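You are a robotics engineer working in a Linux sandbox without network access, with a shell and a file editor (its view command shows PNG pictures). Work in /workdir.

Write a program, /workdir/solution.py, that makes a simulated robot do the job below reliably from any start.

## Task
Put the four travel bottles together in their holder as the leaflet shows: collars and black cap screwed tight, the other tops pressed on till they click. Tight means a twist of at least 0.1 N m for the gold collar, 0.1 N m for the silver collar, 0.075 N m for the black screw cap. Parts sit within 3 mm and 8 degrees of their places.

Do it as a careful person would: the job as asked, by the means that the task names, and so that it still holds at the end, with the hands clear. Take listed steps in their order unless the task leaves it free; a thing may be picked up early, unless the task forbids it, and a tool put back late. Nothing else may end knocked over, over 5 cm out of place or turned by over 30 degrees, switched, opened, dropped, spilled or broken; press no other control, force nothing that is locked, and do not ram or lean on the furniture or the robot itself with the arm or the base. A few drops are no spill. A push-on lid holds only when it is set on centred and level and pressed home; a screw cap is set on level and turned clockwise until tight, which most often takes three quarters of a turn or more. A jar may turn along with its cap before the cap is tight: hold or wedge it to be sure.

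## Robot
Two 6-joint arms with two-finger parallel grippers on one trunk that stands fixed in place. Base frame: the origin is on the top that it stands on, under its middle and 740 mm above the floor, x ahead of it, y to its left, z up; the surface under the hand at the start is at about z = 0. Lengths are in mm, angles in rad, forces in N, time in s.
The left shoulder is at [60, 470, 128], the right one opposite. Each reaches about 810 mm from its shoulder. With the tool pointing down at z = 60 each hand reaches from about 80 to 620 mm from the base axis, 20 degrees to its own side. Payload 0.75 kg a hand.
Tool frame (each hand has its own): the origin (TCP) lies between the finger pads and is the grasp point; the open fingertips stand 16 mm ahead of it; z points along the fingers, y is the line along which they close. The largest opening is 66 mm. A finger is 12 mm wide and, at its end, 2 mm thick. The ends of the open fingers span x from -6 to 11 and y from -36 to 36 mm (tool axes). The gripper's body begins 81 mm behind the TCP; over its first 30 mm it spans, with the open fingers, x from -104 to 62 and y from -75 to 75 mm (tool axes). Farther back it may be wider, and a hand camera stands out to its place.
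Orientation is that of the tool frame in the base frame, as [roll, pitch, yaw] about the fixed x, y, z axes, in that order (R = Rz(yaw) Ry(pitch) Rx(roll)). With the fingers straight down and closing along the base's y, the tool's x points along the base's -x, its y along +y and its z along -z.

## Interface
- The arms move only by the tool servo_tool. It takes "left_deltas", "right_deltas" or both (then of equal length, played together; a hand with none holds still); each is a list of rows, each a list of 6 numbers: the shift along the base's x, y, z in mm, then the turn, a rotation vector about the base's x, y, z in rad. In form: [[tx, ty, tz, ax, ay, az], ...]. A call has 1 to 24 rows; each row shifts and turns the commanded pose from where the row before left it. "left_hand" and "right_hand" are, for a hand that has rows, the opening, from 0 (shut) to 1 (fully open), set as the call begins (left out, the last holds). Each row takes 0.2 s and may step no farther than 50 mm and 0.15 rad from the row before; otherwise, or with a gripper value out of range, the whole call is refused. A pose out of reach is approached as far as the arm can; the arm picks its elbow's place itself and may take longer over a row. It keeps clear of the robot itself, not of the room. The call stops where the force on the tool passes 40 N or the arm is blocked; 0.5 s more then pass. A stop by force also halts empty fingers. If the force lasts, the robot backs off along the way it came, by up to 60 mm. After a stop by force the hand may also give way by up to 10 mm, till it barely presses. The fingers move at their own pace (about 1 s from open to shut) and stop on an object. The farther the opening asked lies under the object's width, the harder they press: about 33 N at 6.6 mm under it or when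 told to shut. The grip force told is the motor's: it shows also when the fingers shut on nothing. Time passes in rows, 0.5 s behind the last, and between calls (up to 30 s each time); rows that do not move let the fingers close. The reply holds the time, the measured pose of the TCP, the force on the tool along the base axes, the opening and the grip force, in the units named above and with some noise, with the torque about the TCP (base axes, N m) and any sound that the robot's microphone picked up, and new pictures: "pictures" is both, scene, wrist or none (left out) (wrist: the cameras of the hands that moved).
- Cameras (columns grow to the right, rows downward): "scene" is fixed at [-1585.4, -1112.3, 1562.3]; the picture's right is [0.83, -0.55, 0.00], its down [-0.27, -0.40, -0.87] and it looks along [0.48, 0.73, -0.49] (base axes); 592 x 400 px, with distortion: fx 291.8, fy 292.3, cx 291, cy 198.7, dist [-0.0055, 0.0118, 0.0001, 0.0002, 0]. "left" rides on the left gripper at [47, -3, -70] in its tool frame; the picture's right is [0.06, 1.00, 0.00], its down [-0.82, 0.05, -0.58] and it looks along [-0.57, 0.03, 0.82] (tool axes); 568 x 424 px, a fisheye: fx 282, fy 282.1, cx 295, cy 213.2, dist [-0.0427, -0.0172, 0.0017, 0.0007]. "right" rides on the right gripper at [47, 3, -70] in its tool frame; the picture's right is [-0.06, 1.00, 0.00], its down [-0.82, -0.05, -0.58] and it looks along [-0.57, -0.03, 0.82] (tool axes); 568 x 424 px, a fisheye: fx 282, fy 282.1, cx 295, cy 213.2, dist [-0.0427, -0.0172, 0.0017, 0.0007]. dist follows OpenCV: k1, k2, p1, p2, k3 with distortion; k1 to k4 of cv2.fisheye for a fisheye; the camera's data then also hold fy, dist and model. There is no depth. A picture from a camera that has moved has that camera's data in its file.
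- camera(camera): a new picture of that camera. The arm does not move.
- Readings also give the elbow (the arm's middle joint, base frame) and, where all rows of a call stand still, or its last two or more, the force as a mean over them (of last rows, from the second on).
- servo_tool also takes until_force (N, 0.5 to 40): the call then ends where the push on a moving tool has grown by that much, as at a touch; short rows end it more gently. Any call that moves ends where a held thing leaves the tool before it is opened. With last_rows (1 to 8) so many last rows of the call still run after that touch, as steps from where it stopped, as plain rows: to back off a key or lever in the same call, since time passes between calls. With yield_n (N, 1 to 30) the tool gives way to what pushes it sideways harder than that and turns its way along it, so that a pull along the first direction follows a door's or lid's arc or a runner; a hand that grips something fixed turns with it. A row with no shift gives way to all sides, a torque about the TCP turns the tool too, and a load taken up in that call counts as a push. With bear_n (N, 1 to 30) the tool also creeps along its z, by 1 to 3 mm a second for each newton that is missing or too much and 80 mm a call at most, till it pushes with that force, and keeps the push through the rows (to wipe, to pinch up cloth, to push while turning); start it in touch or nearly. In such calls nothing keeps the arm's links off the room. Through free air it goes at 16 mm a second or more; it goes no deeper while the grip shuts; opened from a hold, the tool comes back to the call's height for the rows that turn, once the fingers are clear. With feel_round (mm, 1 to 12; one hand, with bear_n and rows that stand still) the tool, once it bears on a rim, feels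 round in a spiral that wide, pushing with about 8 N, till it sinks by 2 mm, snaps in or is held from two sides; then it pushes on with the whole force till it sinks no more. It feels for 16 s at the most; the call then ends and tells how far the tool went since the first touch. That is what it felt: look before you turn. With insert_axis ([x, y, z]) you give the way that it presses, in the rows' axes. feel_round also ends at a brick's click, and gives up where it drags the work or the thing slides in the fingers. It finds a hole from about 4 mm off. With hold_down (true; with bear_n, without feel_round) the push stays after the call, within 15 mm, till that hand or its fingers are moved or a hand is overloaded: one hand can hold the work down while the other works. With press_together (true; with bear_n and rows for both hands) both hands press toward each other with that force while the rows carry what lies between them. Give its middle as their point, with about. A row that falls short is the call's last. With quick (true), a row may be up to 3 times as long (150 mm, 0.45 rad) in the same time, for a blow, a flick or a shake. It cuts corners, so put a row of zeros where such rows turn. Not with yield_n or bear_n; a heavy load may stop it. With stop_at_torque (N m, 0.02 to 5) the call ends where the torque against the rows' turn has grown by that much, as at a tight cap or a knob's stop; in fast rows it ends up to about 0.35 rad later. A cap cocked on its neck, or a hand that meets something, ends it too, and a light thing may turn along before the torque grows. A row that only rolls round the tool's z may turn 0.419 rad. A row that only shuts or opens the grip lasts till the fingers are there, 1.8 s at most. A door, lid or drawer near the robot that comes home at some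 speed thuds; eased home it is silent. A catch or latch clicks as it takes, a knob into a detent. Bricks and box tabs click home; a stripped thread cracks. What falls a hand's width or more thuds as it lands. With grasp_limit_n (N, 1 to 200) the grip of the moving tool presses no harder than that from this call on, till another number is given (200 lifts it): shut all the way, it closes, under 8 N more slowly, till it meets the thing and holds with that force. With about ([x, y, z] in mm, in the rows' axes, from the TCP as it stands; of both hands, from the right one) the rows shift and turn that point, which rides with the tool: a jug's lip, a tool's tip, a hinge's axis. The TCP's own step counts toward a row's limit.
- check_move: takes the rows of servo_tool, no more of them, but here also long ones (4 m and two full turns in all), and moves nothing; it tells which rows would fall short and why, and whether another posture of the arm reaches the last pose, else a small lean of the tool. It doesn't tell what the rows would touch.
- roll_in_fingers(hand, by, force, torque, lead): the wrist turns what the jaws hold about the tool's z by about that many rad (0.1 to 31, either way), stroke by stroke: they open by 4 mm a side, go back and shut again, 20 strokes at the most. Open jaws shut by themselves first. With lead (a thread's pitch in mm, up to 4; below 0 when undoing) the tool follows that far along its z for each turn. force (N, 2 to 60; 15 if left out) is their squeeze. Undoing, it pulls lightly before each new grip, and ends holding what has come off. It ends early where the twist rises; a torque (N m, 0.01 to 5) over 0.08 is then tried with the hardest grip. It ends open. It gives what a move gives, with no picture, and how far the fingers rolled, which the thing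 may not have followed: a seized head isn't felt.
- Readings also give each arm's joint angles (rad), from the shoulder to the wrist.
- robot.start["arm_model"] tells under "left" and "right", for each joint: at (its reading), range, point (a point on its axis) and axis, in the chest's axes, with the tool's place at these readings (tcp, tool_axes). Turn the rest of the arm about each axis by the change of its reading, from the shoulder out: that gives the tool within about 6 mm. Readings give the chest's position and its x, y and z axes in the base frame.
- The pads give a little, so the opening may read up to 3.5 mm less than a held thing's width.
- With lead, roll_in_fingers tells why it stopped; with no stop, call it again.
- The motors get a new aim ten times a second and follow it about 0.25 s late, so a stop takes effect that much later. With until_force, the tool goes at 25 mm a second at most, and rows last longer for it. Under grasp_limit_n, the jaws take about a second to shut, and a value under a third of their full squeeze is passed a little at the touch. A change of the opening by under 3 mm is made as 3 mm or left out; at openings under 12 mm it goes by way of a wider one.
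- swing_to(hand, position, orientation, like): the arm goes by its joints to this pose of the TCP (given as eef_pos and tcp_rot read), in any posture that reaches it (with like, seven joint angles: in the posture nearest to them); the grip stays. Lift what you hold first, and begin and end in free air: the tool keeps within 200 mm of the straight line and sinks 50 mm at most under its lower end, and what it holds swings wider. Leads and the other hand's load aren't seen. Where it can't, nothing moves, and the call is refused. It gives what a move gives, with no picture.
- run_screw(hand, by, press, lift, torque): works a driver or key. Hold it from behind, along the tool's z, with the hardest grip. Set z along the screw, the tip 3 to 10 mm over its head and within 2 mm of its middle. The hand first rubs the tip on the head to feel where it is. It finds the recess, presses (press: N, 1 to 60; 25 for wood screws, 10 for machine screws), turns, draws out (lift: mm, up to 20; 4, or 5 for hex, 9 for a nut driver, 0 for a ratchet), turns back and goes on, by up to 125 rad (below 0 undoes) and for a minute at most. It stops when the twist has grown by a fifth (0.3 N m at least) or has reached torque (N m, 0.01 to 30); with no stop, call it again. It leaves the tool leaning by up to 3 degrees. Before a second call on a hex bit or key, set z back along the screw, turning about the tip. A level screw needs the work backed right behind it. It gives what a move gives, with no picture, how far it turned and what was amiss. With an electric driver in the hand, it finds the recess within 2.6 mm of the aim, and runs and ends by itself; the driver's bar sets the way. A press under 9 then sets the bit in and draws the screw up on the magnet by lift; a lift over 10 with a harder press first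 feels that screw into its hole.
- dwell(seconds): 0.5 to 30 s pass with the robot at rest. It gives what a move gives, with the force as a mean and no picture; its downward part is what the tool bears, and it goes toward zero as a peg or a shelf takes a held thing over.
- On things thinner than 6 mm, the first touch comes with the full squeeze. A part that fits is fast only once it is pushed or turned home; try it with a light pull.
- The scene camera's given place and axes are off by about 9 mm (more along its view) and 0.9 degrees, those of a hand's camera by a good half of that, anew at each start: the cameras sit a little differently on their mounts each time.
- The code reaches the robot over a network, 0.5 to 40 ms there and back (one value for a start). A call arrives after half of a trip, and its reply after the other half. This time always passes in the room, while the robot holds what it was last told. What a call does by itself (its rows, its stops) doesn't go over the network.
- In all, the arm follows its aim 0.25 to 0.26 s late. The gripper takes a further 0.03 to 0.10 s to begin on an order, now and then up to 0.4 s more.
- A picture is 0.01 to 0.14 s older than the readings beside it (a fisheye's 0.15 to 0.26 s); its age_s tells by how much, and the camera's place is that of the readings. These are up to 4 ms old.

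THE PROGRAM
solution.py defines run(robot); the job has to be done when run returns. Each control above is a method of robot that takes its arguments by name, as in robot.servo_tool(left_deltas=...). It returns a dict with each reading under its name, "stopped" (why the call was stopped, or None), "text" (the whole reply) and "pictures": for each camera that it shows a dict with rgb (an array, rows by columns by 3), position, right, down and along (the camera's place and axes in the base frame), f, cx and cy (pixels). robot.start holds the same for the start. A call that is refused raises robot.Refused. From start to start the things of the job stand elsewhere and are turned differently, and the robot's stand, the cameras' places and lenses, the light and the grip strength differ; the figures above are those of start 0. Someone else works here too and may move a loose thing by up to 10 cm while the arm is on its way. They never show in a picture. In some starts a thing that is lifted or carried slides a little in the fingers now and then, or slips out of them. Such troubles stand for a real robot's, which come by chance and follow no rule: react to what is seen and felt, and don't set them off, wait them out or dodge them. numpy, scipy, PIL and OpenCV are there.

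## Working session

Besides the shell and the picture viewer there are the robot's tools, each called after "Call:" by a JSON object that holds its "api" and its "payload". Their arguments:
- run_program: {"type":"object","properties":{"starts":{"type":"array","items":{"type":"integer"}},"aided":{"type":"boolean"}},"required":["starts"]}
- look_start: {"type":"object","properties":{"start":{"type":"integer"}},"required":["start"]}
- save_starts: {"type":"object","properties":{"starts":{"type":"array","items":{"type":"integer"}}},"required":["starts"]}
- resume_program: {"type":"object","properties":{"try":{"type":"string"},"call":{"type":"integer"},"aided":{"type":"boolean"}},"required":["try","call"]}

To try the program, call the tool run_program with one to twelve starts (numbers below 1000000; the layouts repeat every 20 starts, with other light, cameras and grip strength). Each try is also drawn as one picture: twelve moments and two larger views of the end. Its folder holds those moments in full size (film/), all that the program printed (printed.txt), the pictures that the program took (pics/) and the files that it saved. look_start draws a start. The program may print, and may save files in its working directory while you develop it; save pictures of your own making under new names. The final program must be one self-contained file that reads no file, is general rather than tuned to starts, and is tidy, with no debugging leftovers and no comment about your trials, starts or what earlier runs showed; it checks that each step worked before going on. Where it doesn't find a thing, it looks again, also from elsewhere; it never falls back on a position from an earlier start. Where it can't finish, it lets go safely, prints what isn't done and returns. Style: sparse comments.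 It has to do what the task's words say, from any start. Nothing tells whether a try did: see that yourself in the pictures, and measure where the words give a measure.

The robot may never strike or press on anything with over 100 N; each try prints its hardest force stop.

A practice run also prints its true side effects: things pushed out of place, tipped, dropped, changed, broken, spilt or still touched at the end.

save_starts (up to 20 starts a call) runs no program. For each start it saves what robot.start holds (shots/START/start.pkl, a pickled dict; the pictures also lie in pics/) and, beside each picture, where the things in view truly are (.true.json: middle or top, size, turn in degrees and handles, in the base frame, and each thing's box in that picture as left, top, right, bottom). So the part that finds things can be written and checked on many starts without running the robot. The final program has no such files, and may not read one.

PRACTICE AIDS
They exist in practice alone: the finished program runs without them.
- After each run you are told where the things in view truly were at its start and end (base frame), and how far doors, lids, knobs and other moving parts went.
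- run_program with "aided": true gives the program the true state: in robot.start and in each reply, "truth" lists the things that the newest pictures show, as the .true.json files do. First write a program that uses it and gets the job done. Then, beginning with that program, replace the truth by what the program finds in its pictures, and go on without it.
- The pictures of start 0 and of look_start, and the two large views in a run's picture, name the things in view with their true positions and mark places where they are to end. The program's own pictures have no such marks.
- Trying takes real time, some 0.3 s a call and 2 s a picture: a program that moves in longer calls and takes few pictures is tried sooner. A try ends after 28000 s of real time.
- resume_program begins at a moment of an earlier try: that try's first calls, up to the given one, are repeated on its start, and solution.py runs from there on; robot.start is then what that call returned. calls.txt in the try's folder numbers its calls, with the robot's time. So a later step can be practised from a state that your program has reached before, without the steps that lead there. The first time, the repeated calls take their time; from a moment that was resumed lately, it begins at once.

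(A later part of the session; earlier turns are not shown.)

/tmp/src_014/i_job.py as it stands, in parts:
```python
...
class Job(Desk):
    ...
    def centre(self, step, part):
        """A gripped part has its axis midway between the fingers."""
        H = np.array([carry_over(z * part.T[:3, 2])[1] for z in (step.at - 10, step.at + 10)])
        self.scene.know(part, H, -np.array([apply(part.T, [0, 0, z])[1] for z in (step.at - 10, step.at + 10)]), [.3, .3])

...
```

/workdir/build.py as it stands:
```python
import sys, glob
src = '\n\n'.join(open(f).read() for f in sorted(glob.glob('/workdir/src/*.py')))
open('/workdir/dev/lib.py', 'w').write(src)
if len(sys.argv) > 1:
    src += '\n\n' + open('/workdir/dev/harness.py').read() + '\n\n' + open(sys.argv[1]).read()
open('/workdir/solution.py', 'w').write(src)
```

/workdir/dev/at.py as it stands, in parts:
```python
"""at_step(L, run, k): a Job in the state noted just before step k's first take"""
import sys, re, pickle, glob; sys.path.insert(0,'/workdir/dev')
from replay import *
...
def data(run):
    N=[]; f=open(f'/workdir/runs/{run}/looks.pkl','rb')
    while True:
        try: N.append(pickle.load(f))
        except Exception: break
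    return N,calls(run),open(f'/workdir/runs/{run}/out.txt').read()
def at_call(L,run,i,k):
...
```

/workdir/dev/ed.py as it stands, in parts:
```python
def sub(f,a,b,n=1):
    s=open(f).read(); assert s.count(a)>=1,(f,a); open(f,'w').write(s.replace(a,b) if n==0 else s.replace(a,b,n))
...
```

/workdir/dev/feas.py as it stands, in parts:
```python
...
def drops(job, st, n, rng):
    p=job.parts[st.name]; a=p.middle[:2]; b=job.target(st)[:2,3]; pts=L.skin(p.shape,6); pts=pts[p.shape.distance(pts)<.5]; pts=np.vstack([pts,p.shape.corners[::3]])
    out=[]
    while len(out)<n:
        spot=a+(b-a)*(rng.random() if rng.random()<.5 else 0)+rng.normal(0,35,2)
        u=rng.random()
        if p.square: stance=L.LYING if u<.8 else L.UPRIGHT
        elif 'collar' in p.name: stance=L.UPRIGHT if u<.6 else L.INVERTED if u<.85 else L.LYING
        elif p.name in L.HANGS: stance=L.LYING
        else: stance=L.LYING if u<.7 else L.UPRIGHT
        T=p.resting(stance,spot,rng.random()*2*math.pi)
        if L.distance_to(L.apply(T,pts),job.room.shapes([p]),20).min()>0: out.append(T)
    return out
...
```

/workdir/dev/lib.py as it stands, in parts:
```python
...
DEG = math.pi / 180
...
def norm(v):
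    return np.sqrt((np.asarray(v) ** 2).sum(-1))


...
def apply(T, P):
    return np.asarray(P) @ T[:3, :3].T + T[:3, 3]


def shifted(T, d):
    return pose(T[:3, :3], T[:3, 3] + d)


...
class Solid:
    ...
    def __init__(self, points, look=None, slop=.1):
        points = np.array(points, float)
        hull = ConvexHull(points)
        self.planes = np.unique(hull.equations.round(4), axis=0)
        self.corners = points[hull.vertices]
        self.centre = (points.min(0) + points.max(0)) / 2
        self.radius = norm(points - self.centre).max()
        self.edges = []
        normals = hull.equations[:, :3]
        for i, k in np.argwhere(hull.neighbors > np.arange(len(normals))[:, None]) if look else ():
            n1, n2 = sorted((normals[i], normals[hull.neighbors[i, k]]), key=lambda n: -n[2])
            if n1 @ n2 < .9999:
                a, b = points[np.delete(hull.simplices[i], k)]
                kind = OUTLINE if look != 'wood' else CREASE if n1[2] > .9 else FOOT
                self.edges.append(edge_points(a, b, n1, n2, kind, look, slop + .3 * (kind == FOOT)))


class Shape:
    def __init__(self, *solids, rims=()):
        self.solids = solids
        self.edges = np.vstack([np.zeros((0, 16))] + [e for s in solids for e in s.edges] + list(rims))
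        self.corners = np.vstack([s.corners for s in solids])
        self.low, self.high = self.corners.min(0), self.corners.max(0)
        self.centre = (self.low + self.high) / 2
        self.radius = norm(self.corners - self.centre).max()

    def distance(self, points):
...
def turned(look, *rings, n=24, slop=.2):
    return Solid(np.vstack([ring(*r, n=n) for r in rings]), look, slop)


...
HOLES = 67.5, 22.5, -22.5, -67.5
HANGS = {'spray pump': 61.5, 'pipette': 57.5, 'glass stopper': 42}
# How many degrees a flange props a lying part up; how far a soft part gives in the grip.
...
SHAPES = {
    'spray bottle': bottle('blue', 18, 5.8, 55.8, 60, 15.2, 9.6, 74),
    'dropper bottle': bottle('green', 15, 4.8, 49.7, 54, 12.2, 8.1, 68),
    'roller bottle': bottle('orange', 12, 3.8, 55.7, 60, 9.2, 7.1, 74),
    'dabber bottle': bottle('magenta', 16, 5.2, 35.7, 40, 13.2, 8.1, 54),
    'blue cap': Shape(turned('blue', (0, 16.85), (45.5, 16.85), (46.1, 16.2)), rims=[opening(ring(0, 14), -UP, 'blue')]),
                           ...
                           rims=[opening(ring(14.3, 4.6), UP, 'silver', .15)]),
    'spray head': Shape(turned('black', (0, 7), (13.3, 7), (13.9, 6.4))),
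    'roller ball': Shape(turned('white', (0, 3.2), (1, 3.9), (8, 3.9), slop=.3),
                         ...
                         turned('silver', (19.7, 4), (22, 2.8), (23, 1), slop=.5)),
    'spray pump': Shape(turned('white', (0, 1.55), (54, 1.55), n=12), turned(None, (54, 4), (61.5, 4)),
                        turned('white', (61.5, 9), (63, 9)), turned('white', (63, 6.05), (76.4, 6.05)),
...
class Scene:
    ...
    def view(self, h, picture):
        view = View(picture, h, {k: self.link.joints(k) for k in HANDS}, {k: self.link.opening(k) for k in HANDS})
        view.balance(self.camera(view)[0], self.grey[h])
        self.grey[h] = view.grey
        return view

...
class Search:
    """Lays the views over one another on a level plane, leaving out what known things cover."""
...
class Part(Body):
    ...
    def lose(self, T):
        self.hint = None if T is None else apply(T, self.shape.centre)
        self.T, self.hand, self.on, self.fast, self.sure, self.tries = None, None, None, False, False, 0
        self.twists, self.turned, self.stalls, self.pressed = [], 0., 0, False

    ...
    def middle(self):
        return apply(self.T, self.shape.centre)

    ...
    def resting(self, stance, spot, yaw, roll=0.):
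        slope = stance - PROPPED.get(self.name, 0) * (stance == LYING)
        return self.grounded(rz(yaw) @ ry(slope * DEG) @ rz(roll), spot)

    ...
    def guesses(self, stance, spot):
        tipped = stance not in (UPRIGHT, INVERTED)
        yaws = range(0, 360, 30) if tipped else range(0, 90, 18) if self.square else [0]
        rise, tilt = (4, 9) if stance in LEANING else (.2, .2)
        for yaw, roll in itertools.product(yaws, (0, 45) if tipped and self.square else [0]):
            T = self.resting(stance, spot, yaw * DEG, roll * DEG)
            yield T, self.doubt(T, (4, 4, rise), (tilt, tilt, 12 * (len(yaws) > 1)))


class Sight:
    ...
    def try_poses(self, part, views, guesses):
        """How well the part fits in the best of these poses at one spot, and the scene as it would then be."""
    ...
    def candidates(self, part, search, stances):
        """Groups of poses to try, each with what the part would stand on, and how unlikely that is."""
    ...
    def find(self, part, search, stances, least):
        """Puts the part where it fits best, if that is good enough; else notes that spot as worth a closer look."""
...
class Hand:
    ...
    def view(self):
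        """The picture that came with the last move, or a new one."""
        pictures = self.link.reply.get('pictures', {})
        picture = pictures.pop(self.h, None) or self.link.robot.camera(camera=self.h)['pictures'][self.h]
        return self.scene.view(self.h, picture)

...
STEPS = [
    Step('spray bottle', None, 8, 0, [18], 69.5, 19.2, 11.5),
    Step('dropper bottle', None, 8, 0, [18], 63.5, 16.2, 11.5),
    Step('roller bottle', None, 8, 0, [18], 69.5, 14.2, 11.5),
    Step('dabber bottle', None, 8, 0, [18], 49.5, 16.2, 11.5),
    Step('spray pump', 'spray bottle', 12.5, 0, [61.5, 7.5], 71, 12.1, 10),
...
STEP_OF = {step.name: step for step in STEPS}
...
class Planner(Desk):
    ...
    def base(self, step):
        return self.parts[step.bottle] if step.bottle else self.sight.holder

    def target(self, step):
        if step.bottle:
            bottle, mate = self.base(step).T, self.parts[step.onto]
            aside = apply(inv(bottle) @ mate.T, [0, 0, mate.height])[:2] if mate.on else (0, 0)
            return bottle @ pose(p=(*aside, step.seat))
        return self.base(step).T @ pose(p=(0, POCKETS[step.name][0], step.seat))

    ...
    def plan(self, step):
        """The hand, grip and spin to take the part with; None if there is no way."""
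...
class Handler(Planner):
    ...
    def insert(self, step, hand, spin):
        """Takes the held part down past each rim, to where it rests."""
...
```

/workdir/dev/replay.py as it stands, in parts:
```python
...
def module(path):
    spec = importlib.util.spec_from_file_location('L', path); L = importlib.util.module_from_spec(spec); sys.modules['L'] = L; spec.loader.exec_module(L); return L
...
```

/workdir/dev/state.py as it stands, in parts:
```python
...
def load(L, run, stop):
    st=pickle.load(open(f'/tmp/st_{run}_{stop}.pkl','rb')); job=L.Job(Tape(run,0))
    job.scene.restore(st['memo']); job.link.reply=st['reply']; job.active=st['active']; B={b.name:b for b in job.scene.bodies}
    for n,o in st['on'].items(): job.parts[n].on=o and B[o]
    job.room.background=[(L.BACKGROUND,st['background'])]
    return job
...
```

View /tmp/o.png

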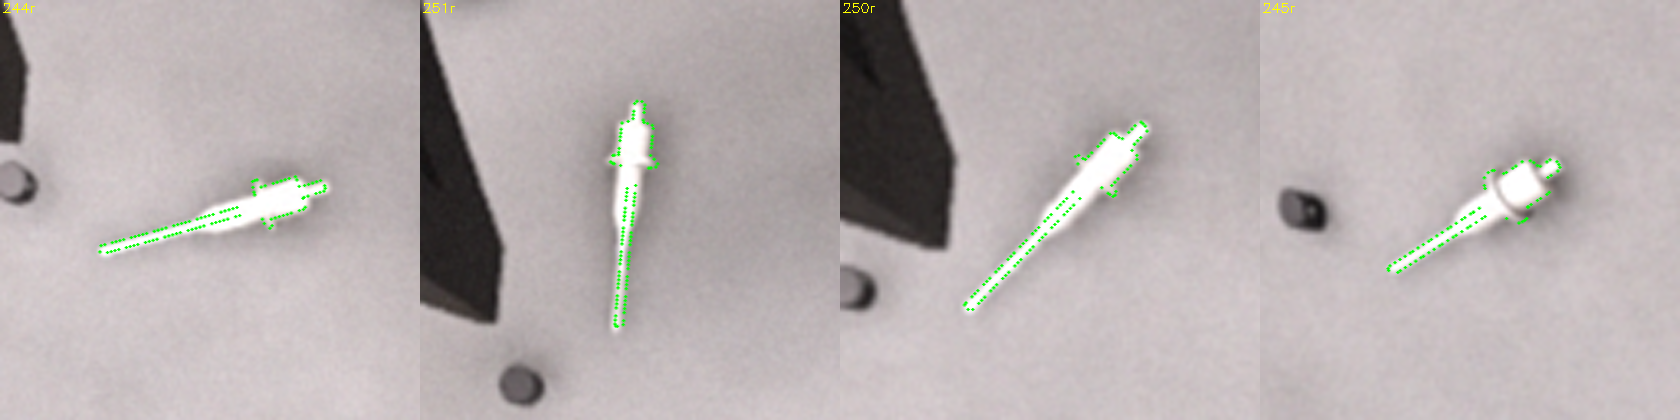

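```bash
cd /workdir && python - <<'E'
import sys; sys.path.insert(0,'dev')
from ed import *
sub('src/b_things.py',"turned('white', (0, 1.55), (54, 1.55), n=12), turned(None, (54, 4), (61.5, 4)),","turned('white', (0, 1.55), (41, 1.55), n=12), turned(None, (41, 2), (46, 3.4), (61.5, 4)),")
sub('src/b_shapes.py',"        self.corners = points[hull.vertices]\n","        self.corners, self.volume = points[hull.vertices], hull.volume\n")
sub('src/b_shapes.py',"""        self.radius = norm(self.corners - self.centre).max()
""","""        self.bulk = np.average([s.centre for s in solids], 0, [s.volume for s in solids])
        self.radius = norm(self.corners - self.centre).max()
""")
sub('src/d_sight.py',"""            T = self.resting(stance, spot, yaw * DEG, roll * DEG)
            yield""","""            T = self.resting(stance, spot, yaw * DEG, roll * DEG)
            T = shifted(T, T[:3, :3] @ (self.shape.centre - self.shape.bulk) * [1, 1, 0])
            yield""")
E
python build.py dev/m_job.py; cat >> dev/at.py <<'E'
def with_views(L,run,lo,hi,k):
    job=at_call(L,run,hi,k); C=data(run)[1]; V=[]; last=job.link.reply
    job.scene.P=pickle.load(open('/tmp/st_031_start106_s4.pkl','rb'))['memo'][1]
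    for i in range(lo,hi+1):
        if 'time_s' in C[i][2]: job.link.reply=C[i][2]
        for h,p in C[i][2].get('pictures',{}).items(): v=job.scene.view(h,p); v.idx=i; V.append(v)
    job.link.reply=last
    return job,V
E
cat > /tmp/t2.py <<'E'
import sys,time; sys.path.insert(0,'/workdir/dev')
from at import *
L=module(sys.argv[1] if len(sys.argv)>1 else '/workdir/dev/lib.py')
print({n:(round(s.bulk[2]),round(s.centre[2])) for n,s in L.SHAPES.items()} if len(sys.argv)==1 else '')
def test(run,name,lo,hi,truth):
    st=L.STEP_OF[name]; job,V=with_views(L,run,lo,hi,L.STEPS.index(st)); p=job.parts[name]; p.lose(None)
    p.home=L.shifted(job.target(st),st.rest*L.UP),job.base(st)
    S=L.Search(job.scene,V); t=time.time(); out=[]
    for g,on,pen in job.sight.candidates(p,S,p.stances):
        s,m=job.sight.try_poses(p,V,g)
        if s>.45: T=m[3][job.scene.bodies.index(p)][0]; out.append((s-pen,'  %.2f %.2f %s %s'%(s,pen,L.apply(T,p.shape.centre).round(),T[:3,2].round(2))))
    print(run,name,truth,'%.0fs'%(time.time()-t)); print('\n'.join(s for _,s in sorted(out)[::-1][:4]))
    if job.sight.find(p,S,p.stances,.7):
        g=job.plan(st); print('  ->',p.middle.round(),g and (g[0],[k for k,v in st.grips.items() if v is g[1]]),flush=True)
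test('032_start149','spray pump',238,263,(148,-247))
test('032_start157','pipette',247,272,(283,-9))
test('032_start157','pipette',336,361,(378,2))
test('032_start146','spray head',682,711,(241,15,'tilt 54'))
test('032_start146','spray head',682,682,(241,15,'tilt 54'))
E
python /tmp/t2.py
```

```text
{'spray bottle': (32, 37), 'dropper bottle': (29, 34), 'roller bottle': (32, 37), 'dabber bottle': (22, 27), 'blue cap': (23, 23), 'gold collar': (7, 7), 'red bulb': (17, 17), 'black screw cap': (15, 15), 'silver collar': (7, 7), 'spray head': (7, 7), 'roller ball': (12, 12), 'spray pump': (60, 43), 'pipette': (41, 37), 'glass stopper': (54, 36)}
032_start149 spray pump (148, -247) 10s
  0.88 0.00 [ 145. -247.    7.] [ 0.85 -0.5   0.12]
  0.47 0.12 [ 165. -262.   43.] [ 0.  0. -1.]
  -> [ 145. -247.    7.] ('right', [-60])
032_start157 pipette (283, -9) 13s
  0.82 0.00 [277. -13.   6.] [ 0.19 -0.98  0.09]
  0.64 0.00 [281. -26.   6.] [ 0.2  -0.98  0.09]
  0.62 0.00 [274.   3.   6.] [ 0.17 -0.98  0.09]
  0.52 0.00 [-11. 387.   6.] [-0.73  0.68  0.08]
  -> [277. -13.   6.] None
032_start157 pipette (378, 2) 11s
  0.65 0.00 [372.  -2.   6.] [0.88 0.48 0.09]
  0.51 0.00 [681. 330.   6.] [-0.18 -0.98  0.09]
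  0.50 0.00 [-19. 393.   6.] [-0.73  0.68  0.09]
  0.49 0.00 [ 590. -580.    6.] [0.99 0.07 0.09]
032_start146 spray head (241, 15, 'tilt 54') 10s
  0.91 0.04 [243.  10. 108.] [0.12 0.8  0.59]
  0.46 0.00 [ 330. -307.    7.] [-0. -0.  1.]
  -> [243.  10. 108.] ('right', [45])Traceback (most recent call last):
  File "/tmp/t2.py", line 19, in <module>
    test('032_start146','spray head',682,682,(241,15,'tilt 54'))
    ~~~~^^^^^^^^^^^^^^^^^^^^^^^^^^^^^^^^^^^^^^^^^^^^^^^^^^^^^^^^
  File "/tmp/t2.py", line 9, in test
    for g,on,pen in job.sight.candidates(p,S,p.stances):
                    ~~~~~~~~~~~~~~~~~~~~^^^^^^^^^^^^^^^
  File "/workdir/dev/lib.py", line 1024, in candidates
    spots = search.spots(part, z, part.width)
  File "/workdir/dev/lib.py", line 807, in spots
    like = self.evidence(z, look, rules.get(look))[0].astype(np.float32)
           ^^^^^^^^^^^^^^^^^^^^^^^^^^^^^^^^^^^^^^^^^^^^^^^^^
AttributeError: 'float' object has no attribute 'astype'
```

```bash
cd /workdir && grep -n "no way to grip" runs/032_start14[35]/out.txt | head -4; sed -n '/no way to grip/{x;p;x;q};h' runs/032_start143/out.txt; cat > /tmp/t4.py <<'E'
import sys,time; sys.path.insert(0,'/workdir/dev')
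from at import *
L=module('/workdir/dev/lib.py')
for run in ('032_start143','032_start145'):
    t=data(run)[2]; m=re.search(r"\[(\d+) \d+s\] TROUBLE Lost\('no way to grip",t); i=int(m.group(1))
    name=re.findall(r'INJECT drop ([a-z ]+) ',t[:m.start()])[-1]; k=L.STEPS.index(L.STEP_OF[name])
    print(t[m.start()-420:m.end()])
    for j in range(i,i+60):
        job=at_call(L,run,j,k); p=job.parts[name]
        if p.T is not None and not p.hand and abs(p.T[2,2])<.5: break
    t0=time.time(); g=job.plan(L.STEPS[k]); print(run,j,name,p.middle.round(),p.T[:3,:3].round(2),g and (g[0],[a for a,v in L.STEPS[k].grips.items() if v is g[1]]),'%.0fs'%(time.time()-t0))
E
python /tmp/t4.py; sed -i 's/T=p.resting(stance,spot,rng.random()\*2\*math.pi)/T=p.resting(stance,spot,rng.random()*2*math.pi,math.pi\/4*(p.square and stance==L.LYING and len(sys.argv)>5))/' dev/feas.py; timeout 400 python dev/feas.py 106,107,99 "[0,1,2,3]" 6 v chamfer
```

```text
runs/032_start143/out.txt:20:[171 443s] TROUBLE Lost('no way to grip it') F[ 0  0 -6] M[-0.14  0.06 -0.1 ] op 65.9 0N
runs/032_start143/out.txt:22:[173 447s] TROUBLE Lost('no way to grip it') F[ 5 -5 -1] M[-0.1  -0.07  0.1 ] op 65.9 0N
runs/032_start143/out.txt:24:[175 459s] TROUBLE Lost('no way to grip it') F[-6  9 -3] M[ 0.04  0.06 -0.09] op 65.9 0N
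runs/032_start143/out.txt:26:[177 468s] TROUBLE Lost('no way to grip it') F[ 6 -8  2] M[0.09 0.14 0.1 ] op 65.9 0N
[171 443s]   set down [165 4 z11 tilt90] (170 3 z-2 yaw-90 tilt90)
407 z-0 tilt0] (508 406 z0 yaw130 tilt0)
[127 327s] INJECT drop roller bottle 0.65 [412. 153. 162.]
[129 331s] TROUBLE Blocked('stopped on the way') F[-1  2  0] M[0.08 0.08 0.07] op 0.0 22N
[155 404s] restock [] [352 188 z15 tilt90] 0.93 (358 188 z-1 yaw59 tilt90)
[155 404s] black screw cap take left 90 [377 105 z11 tilt90] (382 104 z0 yaw154 tilt90)
[171 443s]   set down [165 4 z11 tilt90] (170 3 z-2 yaw-90 tilt90)
[171 443s] TROUBLE Lost('no way to grip
032_start143 171 roller bottle [352. 189.  15.] [[-0.36 -0.36 -0.86]
 [-0.61 -0.61  0.51]
 [-0.71  0.71  0.  ]] ('left', [('corners', -90)]) 9s
0 24N
[108 295s] restock [] [173 292 z19 tilt90] 0.93 (169 291 z-1 yaw-127 tilt90)
[108 295s] roller bottle take left -15 [152 331 z0 tilt0] (149 330 z0 yaw144 tilt0)
[115 315s] INJECT drop roller bottle 0.76 [131. 123. 171.]
   TEXT 116 heard: thud
[117 318s] TROUBLE Blocked('stopped on the way') F[-1  7 -2] M[-0.12 -0.08 -0.01] op 0.0 23N
[143 392s] restock [] [173 291 z19 tilt90] 0.94 (170 292 z-1 yaw-127 tilt90)
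[143 392s] TROUBLE Lost('no way to grip
032_start145 145 roller bottle [71. 93. 12.] [[-0.    0.66 -0.75]
 [-0.   -0.75 -0.66]
 [-1.    0.    0.  ]] ('left', [('faces', -110)]) 9s
spray bottle {'ok': 18} 42s
   
dropper bottle {'ok': 18} 68s
   
roller bottle {'ok': 18} 21s
   
dabber bottle {'ok': 17, 'loose': 1} 37s
   107#3 loose [ 204. -118.] [0.8 0.6 0. ]
```

```bash
cd /workdir && python build.py dev/m_job.py && cp -r src /tmp/src_033
```

```text
(no output)
```

Call:
{"api": "run_program", "payload": {"starts": [160,161,162,163,164,165,166,168,169,174,175,177], "aided": true}}

```text
start 160: the program ran to its end; ended at 908 s after 535 calls; force stops 0; side effects: none; picture: runs/033_start160/film.png
truly, at the start (base frame, mm): spray bottle middle [425.0, -16.0, 37.0], turned 166.0 degrees; dropper bottle middle [235.0, 13.0, 34.0], turned 124.0 degrees; roller bottle middle [357.0, -87.0, 37.0], turned -92.0 degrees; dabber bottle middle [369.0, 64.0, 27.0], turned -19.0 degrees; spray pump middle [350.0, -303.0, 51.0], turned -90.0 degrees; pipette middle [350.0, -348.0, 49.0], turned -90.0 degrees; gold collar middle [553.0, -352.0, 7.0], turned 139.0 degrees; spray head middle [127.0, -56.0, 7.0], turned -122.0 degrees; blue cap middle [403.0, -427.0, 17.0], turned 68.0 degrees; silver collar middle [383.0, 147.0, 7.0], turned -143.0 degrees; red bulb middle [427.0, -186.0, 9.0], turned -10.0 degrees; roller ball middle [455.0, -284.0, 7.0], turned -92.0 degrees; black screw cap middle [347.0, -191.0, 11.0], turned -135.0 degrees; glass stopper middle [350.0, -438.0, 64.0], turned -90.0 degrees; bottle leaflet middle [599.0, -80.0, 133.0], turned -90.0 degrees
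truly, at the end (base frame, mm): spray bottle middle [290.0, 9.0, 45.0], turned -180.0 degrees; dropper bottle middle [290.0, -55.0, 42.0], turned 90.0 degrees; roller bottle middle [290.0, -113.0, 45.0], turned -91.0 degrees; dabber bottle middle [290.0, -171.0, 35.0], turned 0.0 degrees; spray pump middle [290.0, 10.0, 63.0], turned -11.0 degrees; pipette middle [291.0, -56.0, 55.0], turned -76.0 degrees; gold collar middle [290.0, 9.0, 80.0], turned -137.0 degrees; blue cap middle [290.0, 9.0, 98.0], turned -50.0 degrees; silver collar middle [290.0, -55.0, 74.0], turned -1.0 degrees; red bulb middle [291.0, -56.0, 98.0], turned 160.0 degrees; black screw cap middle [290.0, -113.0, 87.0], turned 5.0 degrees; glass stopper middle [290.0, -171.0, 56.0], turned -45.0 degrees

start 161: the program ran to its end; ended at 979 s after 560 calls; force stops 0; side effects: none; picture: runs/033_start161/film.png
truly, at the start (base frame, mm): spray bottle middle [237.0, 236.0, 37.0], turned 9.0 degrees; dropper bottle middle [324.0, 422.0, 34.0], turned 172.0 degrees; roller bottle middle [450.0, 288.0, 37.0], turned -4.0 degrees; dabber bottle middle [144.0, -2.0, 27.0], turned 150.0 degrees; spray pump middle [350.0, -153.0, 51.0], turned -90.0 degrees; pipette middle [350.0, -198.0, 49.0], turned -90.0 degrees; gold collar middle [129.0, 94.0, 7.0], turned -98.0 degrees; blue cap middle [359.0, 56.0, 17.0], turned -77.0 degrees; silver collar middle [436.0, -53.0, 7.0], turned -11.0 degrees; red bulb middle [295.0, 356.0, 9.0], turned 115.0 degrees; roller ball middle [259.0, -166.0, 7.0], turned 84.0 degrees; black screw cap middle [125.0, -336.0, 11.0], turned -167.0 degrees; glass stopper middle [350.0, -288.0, 64.0], turned -90.0 degrees; bottle leaflet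 middle [603.0, -15.0, 133.0], turned -89.0 degrees; perfume box middle [670.0, -340.0, 63.0], turned -89.0 degrees
truly, at the end (base frame, mm): spray bottle middle [290.0, 159.0, 45.0], turned 0.0 degrees; dropper bottle middle [290.0, 95.0, 42.0], turned 90.0 degrees; roller bottle middle [290.0, 37.0, 45.0], turned -1.0 degrees; dabber bottle middle [291.0, -21.0, 35.0], turned 180.0 degrees; blue cap middle [290.0, 159.0, 98.0], turned -177.0 degrees; silver collar middle [290.0, 95.0, 74.0], turned 152.0 degrees; red bulb middle [290.0, 95.0, 98.0], turned -153.0 degrees; black screw cap middle [290.0, 37.0, 87.0], turned -14.0 degrees; glass stopper middle [291.0, -21.0, 56.0], turned -74.0 degrees

start 162: the program ran to its end; ended at 966 s after 557 calls; force stops 0; side effects: none; picture: runs/033_start162/film.png
truly, at the start (base frame, mm): spray bottle middle [124.0, 193.0, 37.0], turned 160.0 degrees; dropper bottle middle [123.0, -6.0, 34.0], turned 22.0 degrees; roller bottle middle [375.0, 295.0, 37.0], turned 6.0 degrees; dabber bottle middle [279.0, 296.0, 27.0], turned 120.0 degrees; spray pump middle [300.0, -203.0, 51.0], turned -90.0 degrees; pipette middle [300.0, -248.0, 49.0], turned -90.0 degrees; gold collar middle [227.0, -419.0, 7.0], turned 127.0 degrees; spray head middle [265.0, -333.0, 7.0], turned -33.0 degrees; blue cap middle [176.0, -305.0, 17.0], turned -57.0 degrees; silver collar middle [373.0, 25.0, 7.0], turned 80.0 degrees; red bulb middle [368.0, 104.0, 9.0], turned -15.0 degrees; roller ball middle [173.0, -77.0, 7.0], turned -85.0 degrees; black screw cap middle [403.0, -162.0, 11.0], turned -134.0 degrees; glass stopper middle [300.0, -338.0, 64.0], turned -90.0 degrees; bottle leaflet middle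 [540.0, 95.0, 133.0], turned -93.0 degrees; perfume box middle [620.0, -390.0, 63.0], turned -89.0 degrees
truly, at the end (base frame, mm): spray bottle middle [240.0, 110.0, 45.0], turned 179.0 degrees; dropper bottle middle [240.0, 45.0, 42.0], turned 0.0 degrees; dabber bottle middle [240.0, -70.0, 35.0], turned 89.0 degrees; blue cap middle [240.0, 110.0, 98.0], turned -176.0 degrees; perfume box middle [620.0, -468.0, 63.0], turned -92.0 degrees; perfume box middle [620.0, -546.0, 55.0], turned -88.0 degrees; perfume box middle [620.0, -390.0, 63.0], turned -89.0 degrees

start 163: the program ran to its end; ended at 945 s after 558 calls; force stops 0; side effects: none; picture: runs/033_start163/film.png
truly, at the start (base frame, mm): spray bottle middle [343.0, 204.0, 37.0], turned 26.0 degrees; dropper bottle middle [235.0, -44.0, 34.0], turned -22.0 degrees; roller bottle middle [508.0, 406.0, 37.0], turned 130.0 degrees; dabber bottle middle [97.0, 148.0, 27.0], turned 44.0 degrees; spray pump middle [350.0, -153.0, 51.0], turned -90.0 degrees; pipette middle [350.0, -198.0, 49.0], turned -90.0 degrees; gold collar middle [448.0, -223.0, 7.0], turned 179.0 degrees; spray head middle [439.0, -22.0, 7.0], turned 18.0 degrees; blue cap middle [240.0, -188.0, 17.0], turned 11.0 degrees; silver collar middle [378.0, 37.0, 7.0], turned 57.0 degrees; red bulb middle [442.0, 397.0, 9.0], turned -149.0 degrees; roller ball middle [414.0, -235.0, 7.0], turned 40.0 degrees; black screw cap middle [382.0, 104.0, 11.0], turned 154.0 degrees; glass stopper middle [350.0, -288.0, 64.0], turned -90.0 degrees; bottle leaflet middle [587.0, 50.0, 133.0], turned -95.0 degrees
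truly, at the end (base frame, mm): spray bottle middle [290.0, 160.0, 45.0], turned 0.0 degrees; dropper bottle middle [290.0, 95.0, 42.0], turned -1.0 degrees; roller bottle middle [290.0, 37.0, 45.0], turned 89.0 degrees; dabber bottle middle [290.0, -21.0, 35.0], turned 90.0 degrees; blue cap middle [290.0, 160.0, 98.0], turned -139.0 degrees; black screw cap middle [290.0, 37.0, 87.0], turned -138.0 degrees; glass stopper middle [290.0, -21.0, 56.0], turned -60.0 degrees

start 164: the program ran to its end; ended at 890 s after 527 calls; force stops 0; side effects: none; picture: runs/033_start164/film.png
truly, at the start (base frame, mm): spray bottle middle [427.0, 373.0, 37.0], turned 100.0 degrees; dropper bottle middle [392.0, 34.0, 34.0], turned 173.0 degrees; roller bottle middle [237.0, 369.0, 37.0], turned -156.0 degrees; dabber bottle middle [244.0, 248.0, 27.0], turned 168.0 degrees; spray pump middle [350.0, -152.0, 51.0], turned -90.0 degrees; gold collar middle [169.0, 28.0, 7.0], turned 47.0 degrees; spray head middle [528.0, -217.0, 7.0], turned 150.0 degrees; blue cap middle [450.0, -90.0, 17.0], turned -35.0 degrees; silver collar middle [340.0, -42.0, 7.0], turned 28.0 degrees; red bulb middle [409.0, 452.0, 9.0], turned -78.0 degrees; roller ball middle [217.0, -39.0, 7.0], turned 52.0 degrees; black screw cap middle [276.0, -333.0, 11.0], turned -73.0 degrees; glass stopper middle [350.0, -287.0, 64.0], turned -90.0 degrees; bottle leaflet middle [599.0, 70.0, 133.0], turned -90.0 degrees
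truly, at the end (base frame, mm): spray bottle middle [290.0, 160.0, 45.0], turned 90.0 degrees; dropper bottle middle [290.0, 95.0, 42.0], turned 180.0 degrees; roller bottle middle [290.0, 37.0, 45.0], turned 179.0 degrees; dabber bottle middle [289.0, -20.0, 35.0], turned -180.0 degrees; blue cap middle [290.0, 160.0, 98.0], turned 30.0 degrees; silver collar middle [290.0, 95.0, 74.0], turned 79.0 degrees; red bulb middle [290.0, 95.0, 98.0], turned 19.0 degrees; black screw cap middle [290.0, 37.0, 87.0], turned 149.0 degrees; glass stopper middle [289.0, -20.0, 56.0], turned -61.0 degrees

start 165: the program ran to its end; ended at 889 s after 525 calls; force stops 0; side effects: none; picture: runs/033_start165/film.png
truly, at the start (base frame, mm): spray bottle middle [395.0, 60.0, 37.0], turned -126.0 degrees; dropper bottle middle [187.0, 201.0, 34.0], turned 22.0 degrees; roller bottle middle [149.0, 330.0, 37.0], turned 144.0 degrees; dabber bottle middle [193.0, 26.0, 27.0], turned -110.0 degrees; spray pump middle [350.0, -253.0, 51.0], turned -90.0 degrees; pipette middle [350.0, -298.0, 49.0], turned -90.0 degrees; gold collar middle [170.0, -27.0, 7.0], turned 89.0 degrees; spray head middle [177.0, -143.0, 7.0], turned -149.0 degrees; blue cap middle [369.0, -156.0, 17.0], turned 167.0 degrees; silver collar middle [306.0, 243.0, 7.0], turned -10.0 degrees; red bulb middle [247.0, 181.0, 9.0], turned -49.0 degrees; roller ball middle [247.0, -352.0, 7.0], turned -45.0 degrees; black screw cap middle [496.0, -345.0, 11.0], turned -32.0 degrees; glass stopper middle [350.0, -388.0, 64.0], turned -90.0 degrees; bottle leaflet middle [573.0, -69.0, 133.0], turned -87.0 degrees
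truly, at the end (base frame, mm): spray bottle middle [290.0, 60.0, 45.0], turned 179.0 degrees; dropper bottle middle [290.0, -5.0, 42.0], turned 0.0 degrees; roller bottle middle [290.0, -63.0, 45.0], turned -1.0 degrees; dabber bottle middle [290.0, -120.0, 35.0], turned -90.0 degrees; blue cap middle [290.0, 60.0, 98.0], turned -20.0 degrees; silver collar middle [290.0, -5.0, 74.0], turned 149.0 degrees; red bulb middle [290.0, -5.0, 98.0], turned 57.0 degrees; black screw cap middle [290.0, -63.0, 87.0], turned -47.0 degrees; glass stopper middle [290.0, -120.0, 56.0], turned -60.0 degrees

start 166: the program ran to its end; ended at 1006 s after 610 calls; force stops 1, the hardest at 48 N; side effects: wb pump is still touched; wb gold is still touched; wb head is still touched; picture: runs/033_start166/film.png
truly, at the start (base frame, mm): spray bottle middle [265.0, 157.0, 37.0], turned -113.0 degrees; dropper bottle middle [86.0, 183.0, 34.0], turned 123.0 degrees; roller bottle middle [304.0, -22.0, 37.0], turned 84.0 degrees; dabber bottle middle [301.0, 44.0, 27.0], turned -1.0 degrees; spray pump middle [300.0, -303.0, 51.0], turned -90.0 degrees; pipette middle [300.0, -348.0, 49.0], turned -90.0 degrees; gold collar middle [344.0, -226.0, 7.0], turned -143.0 degrees; spray head middle [292.0, -94.0, 7.0], turned -52.0 degrees; blue cap middle [167.0, -215.0, 17.0], turned 140.0 degrees; silver collar middle [311.0, 229.0, 7.0], turned 138.0 degrees; red bulb middle [355.0, -67.0, 9.0], turned -129.0 degrees; roller ball middle [174.0, -274.0, 7.0], turned 47.0 degrees; black screw cap middle [157.0, -10.0, 11.0], turned -95.0 degrees; glass stopper middle [300.0, -438.0, 64.0], turned -90.0 degrees; bottle leaflet middle [518.0, 14.0,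 133.0], turned -86.0 degrees
truly, at the end (base frame, mm): spray bottle middle [190.0, -18.0, 72.0], turned 50.0 degrees; dropper bottle middle [240.0, -55.0, 42.0], turned 180.0 degrees; roller bottle middle [240.0, -113.0, 45.0], turned 88.0 degrees; dabber bottle middle [240.0, -171.0, 35.0], turned 0.0 degrees; spray pump middle [189.0, -15.0, 89.0], turned 39.0 degrees; pipette middle [240.0, -55.0, 55.0], turned -43.0 degrees; gold collar middle [187.0, -14.0, 106.0], turned 170.0 degrees; spray head middle [186.0, -9.0, 132.0], turned -44.0 degrees; blue cap middle [167.0, -215.0, 17.0], turned 140.0 degrees; silver collar middle [240.0, -55.0, 74.0], turned -78.0 degrees; red bulb middle [355.0, -67.0, 9.0], turned -129.0 degrees; black screw cap middle [240.0, -113.0, 87.0], turned -143.0 degrees; glass stopper middle [240.0, -171.0, 56.0], turned -44.0 degrees; bottle leaflet middle [518.0, 14.0, 133.0], turned -86.0 degrees

start 168: the program ran to its end; ended at 907 s after 538 calls; force stops 0; side effects: none; picture: runs/033_start168/film.png
truly, at the start (base frame, mm): spray bottle middle [199.0, 188.0, 37.0], turned -68.0 degrees; dropper bottle middle [181.0, 358.0, 34.0], turned -105.0 degrees; roller bottle middle [237.0, 64.0, 37.0], turned -87.0 degrees; dabber bottle middle [376.0, 214.0, 27.0], turned 151.0 degrees; spray pump middle [350.0, -253.0, 51.0], turned -90.0 degrees; pipette middle [350.0, -298.0, 49.0], turned -90.0 degrees; gold collar middle [355.0, 44.0, 7.0], turned 55.0 degrees; spray head middle [220.0, -126.0, 7.0], turned -124.0 degrees; blue cap middle [259.0, -253.0, 17.0], turned 12.0 degrees; silver collar middle [421.0, 311.0, 7.0], turned 65.0 degrees; red bulb middle [317.0, 166.0, 9.0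], turned 34.0 degrees; roller ball middle [222.0, -102.0, 7.0], turned 180.0 degrees; black screw cap middle [183.0, -405.0, 11.0], turned 60.0 degrees; glass stopper middle [350.0, -388.0, 64.0], turned -90.0 degrees; bottle leaflet middle [523.0, -36.0, 133.0], turned -91.0 degrees
truly, at the end (base frame, mm): spray bottle middle [290.0, 60.0, 45.0], turned -91.0 degrees; dropper bottle middle [290.0, -5.0, 42.0], turned -90.0 degrees; roller bottle middle [290.0, -63.0, 45.0], turned -92.0 degrees; dabber bottle middle [289.0, -121.0, 35.0], turned -180.0 degrees; gold collar middle [290.0, 60.0, 80.0], turned 169.0 degrees; blue cap middle [290.0, 60.0, 98.0], turned -179.0 degrees; silver collar middle [290.0, -5.0, 74.0], turned -150.0 degrees; red bulb middle [290.0, -6.0, 98.0], turned 22.0 degrees; black screw cap middle [290.0, -63.0, 87.0], turned 147.0 degrees; glass stopper middle [289.0, -121.0, 56.0], turned -16.0 degrees

start 169: the program ran to its end; ended at 1047 s after 590 calls; force stops 0; side effects: none; picture: runs/033_start169/film.png
truly, at the start (base frame, mm): spray bottle middle [264.0, 329.0, 37.0], turned -110.0 degrees; dropper bottle middle [364.0, 298.0, 34.0], turned -175.0 degrees; roller bottle middle [413.0, 318.0, 37.0], turned 10.0 degrees; dabber bottle middle [342.0, 232.0, 27.0], turned -107.0 degrees; spray pump middle [350.0, -153.0, 51.0], turned -90.0 degrees; pipette middle [350.0, -198.0, 49.0], turned -90.0 degrees; spray head middle [107.0, -185.0, 7.0], turned 35.0 degrees; blue cap middle [369.0, 51.0, 17.0], turned -127.0 degrees; silver collar middle [419.0, 130.0, 7.0], turned -37.0 degrees; red bulb middle [212.0, 227.0, 9.0], turned 33.0 degrees; roller ball middle [441.0, 23.0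, 7.0], turned -140.0 degrees; black screw cap middle [277.0, -231.0, 11.0], turned -104.0 degrees; glass stopper middle [350.0, -288.0, 64.0], turned -90.0 degrees; bottle leaflet middle [580.0, 50.0, 133.0], turned -94.0 degrees; perfume box middle [670.0, -340.0, 63.0], turned -89.0 degrees
truly, at the end (base frame, mm): spray bottle middle [290.0, 160.0, 45.0], turned -90.0 degrees; dropper bottle middle [290.0, 95.0, 42.0], turned 179.0 degrees; roller bottle middle [290.0, 37.0, 45.0], turned -1.0 degrees; dabber bottle middle [290.0, -20.0, 35.0], turned 179.0 degrees; blue cap middle [290.0, 160.0, 98.0], turned 13.0 degrees; silver collar middle [290.0, 95.0, 74.0], turned 91.0 degrees; black screw cap middle [290.0, 37.0, 87.0], turned 165.0 degrees; glass stopper middle [290.0, -20.0, 56.0], turned -9.0 degrees

start 174: the program ran to its end; ended at 930 s after 543 calls; force stops 0; side effects: none; picture: runs/033_start174/film.png
truly, at the start (base frame, mm): spray bottle middle [267.0, 322.0, 37.0], turned -32.0 degrees; dropper bottle middle [208.0, 148.0, 34.0], turned 59.0 degrees; roller bottle middle [396.0, -71.0, 37.0], turned 175.0 degrees; dabber bottle middle [352.0, 63.0, 27.0], turned -130.0 degrees; spray pump middle [350.0, -253.0, 51.0], turned -90.0 degrees; pipette middle [350.0, -298.0, 49.0], turned -90.0 degrees; gold collar middle [255.0, -439.0, 7.0], turned 122.0 degrees; spray head middle [354.0, -69.0, 7.0], turned 146.0 degrees; blue cap middle [297.0, -291.0, 17.0], turned -118.0 degrees; silver collar middle [312.0, 201.0, 7.0], turned -179.0 degrees; red bulb middle [358.0, 305.0, 9.0], turned -157.0 degrees; black screw cap middle [201.0, -94.0, 11.0], turned 76.0 degrees; glass stopper middle [350.0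, -388.0, 64.0], turned -90.0 degrees; bottle leaflet middle [599.0, -30.0, 133.0], turned -90.0 degrees; perfume box middle [670.0, -440.0, 63.0], turned -89.0 degrees
truly, at the end (base frame, mm): spray bottle middle [290.0, 60.0, 45.0], turned -90.0 degrees; dropper bottle middle [290.0, -5.0, 42.0], turned 90.0 degrees; roller bottle middle [290.0, -63.0, 45.0], turned 179.0 degrees; dabber bottle middle [290.0, -121.0, 35.0], turned -91.0 degrees; blue cap middle [290.0, 60.0, 98.0], turned -91.0 degrees; silver collar middle [290.0, -5.0, 74.0], turned -19.0 degrees; black screw cap middle [290.0, -63.0, 87.0], turned -16.0 degrees; glass stopper middle [290.0, -121.0, 56.0], turned 1.0 degrees

start 175: the program ran to its end; ended at 903 s after 532 calls; force stops 0; side effects: none; picture: runs/033_start175/film.png
truly, at the start (base frame, mm): spray bottle middle [208.0, 336.0, 37.0], turned 169.0 degrees; dropper bottle middle [143.0, 102.0, 34.0], turned 129.0 degrees; roller bottle middle [297.0, 348.0, 37.0], turned 114.0 degrees; dabber bottle middle [190.0, 25.0, 27.0], turned 79.0 degrees; spray pump middle [350.0, -253.0, 51.0], turned -90.0 degrees; pipette middle [350.0, -298.0, 49.0], turned -90.0 degrees; gold collar middle [120.0, -282.0, 7.0], turned 158.0 degrees; spray head middle [363.0, -149.0, 7.0], turned -117.0 degrees; blue cap middle [313.0, -504.0, 17.0], turned -49.0 degrees; silver collar middle [339.0, -56.0, 7.0], turned -131.0 degrees; red bulb middle [418.0, 125.0, 9.0], turned -34.0 degrees; roller ball middle [439.0, -92.0, 7.0], turned -123.0 degrees; black screw cap middle [524.0, -367.0, 11.0], turned 43.0 degrees; glass stopper middle [350.0, -388.0, 64.0], turned -90.0 degrees; bottle leaflet middle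 [589.0, -81.0, 133.0], turned -91.0 degrees
truly, at the end (base frame, mm): spray bottle middle [291.0, 60.0, 45.0], turned 180.0 degrees; dropper bottle middle [290.0, -5.0, 42.0], turned -180.0 degrees; roller bottle middle [290.0, -63.0, 45.0], turned 89.0 degrees; dabber bottle middle [291.0, -120.0, 35.0], turned 90.0 degrees; blue cap middle [291.0, 60.0, 98.0], turned 179.0 degrees; silver collar middle [290.0, -5.0, 74.0], turned -90.0 degrees; black screw cap middle [290.0, -63.0, 87.0], turned -111.0 degrees; glass stopper middle [291.0, -120.0, 56.0], turned -30.0 degrees

start 177: the program ran to its end; ended at 910 s after 533 calls; force stops 0; side effects: none; picture: runs/033_start177/film.png
truly, at the start (base frame, mm): spray bottle middle [379.0, 246.0, 37.0], turned -92.0 degrees; dropper bottle middle [195.0, 217.0, 34.0], turned 75.0 degrees; roller bottle middle [326.0, 194.0, 37.0], turned -64.0 degrees; dabber bottle middle [218.0, 301.0, 27.0], turned -123.0 degrees; spray pump middle [300.0, -152.0, 51.0], turned -90.0 degrees; pipette middle [300.0, -197.0, 49.0], turned -90.0 degrees; gold collar middle [332.0, -67.0, 7.0], turned 40.0 degrees; spray head middle [425.0, -97.0, 7.0], turned 172.0 degrees; blue cap middle [83.0, -66.0, 17.0], turned -142.0 degrees; silver collar middle [157.0, 347.0, 7.0], turned -176.0 degrees; red bulb middle [352.0, 13.0, 9.0], turned -141.0 degrees; roller ball middle [205.0, -81.0, 7.0], turned -2.0 degrees; black screw cap middle [192.0, 18.0, 11.0], turned 92.0 degrees; glass stopper middle [300.0, -287.0, 64.0], turned -90.0 degrees; perfume box middle [620.0, -418.0, 63.0], turned -92.0 degrees; perfume box middle [620.0, -496.0, 55.0], turned -88.0 degrees
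truly, at the end (base frame, mm): spray bottle middle [240.0, 160.0, 45.0], turned -90.0 degrees; dropper bottle middle [240.0, 94.0, 42.0], turned 90.0 degrees; roller bottle middle [240.0, 37.0, 45.0], turned -91.0 degrees; dabber bottle middle [240.0, -20.0, 35.0], turned -180.0 degrees; blue cap middle [240.0, 160.0, 98.0], turned -1.0 degrees; silver collar middle [240.0, 94.0, 74.0], turned 40.0 degrees; red bulb middle [240.0, 95.0, 98.0], turned 11.0 degrees; black screw cap middle [240.0, 37.0, 87.0], turned -149.0 degrees; glass stopper middle [240.0, -20.0, 56.0], turned -60.0 degrees; perfume box middle [620.0, -496.0, 55.0], turned -88.0 degrees; perfume box middle [620.0, -418.0, 63.0], turned -92.0 degrees; perfume box middle [620.0, -340.0, 63.0], turned -89.0 degrees
```

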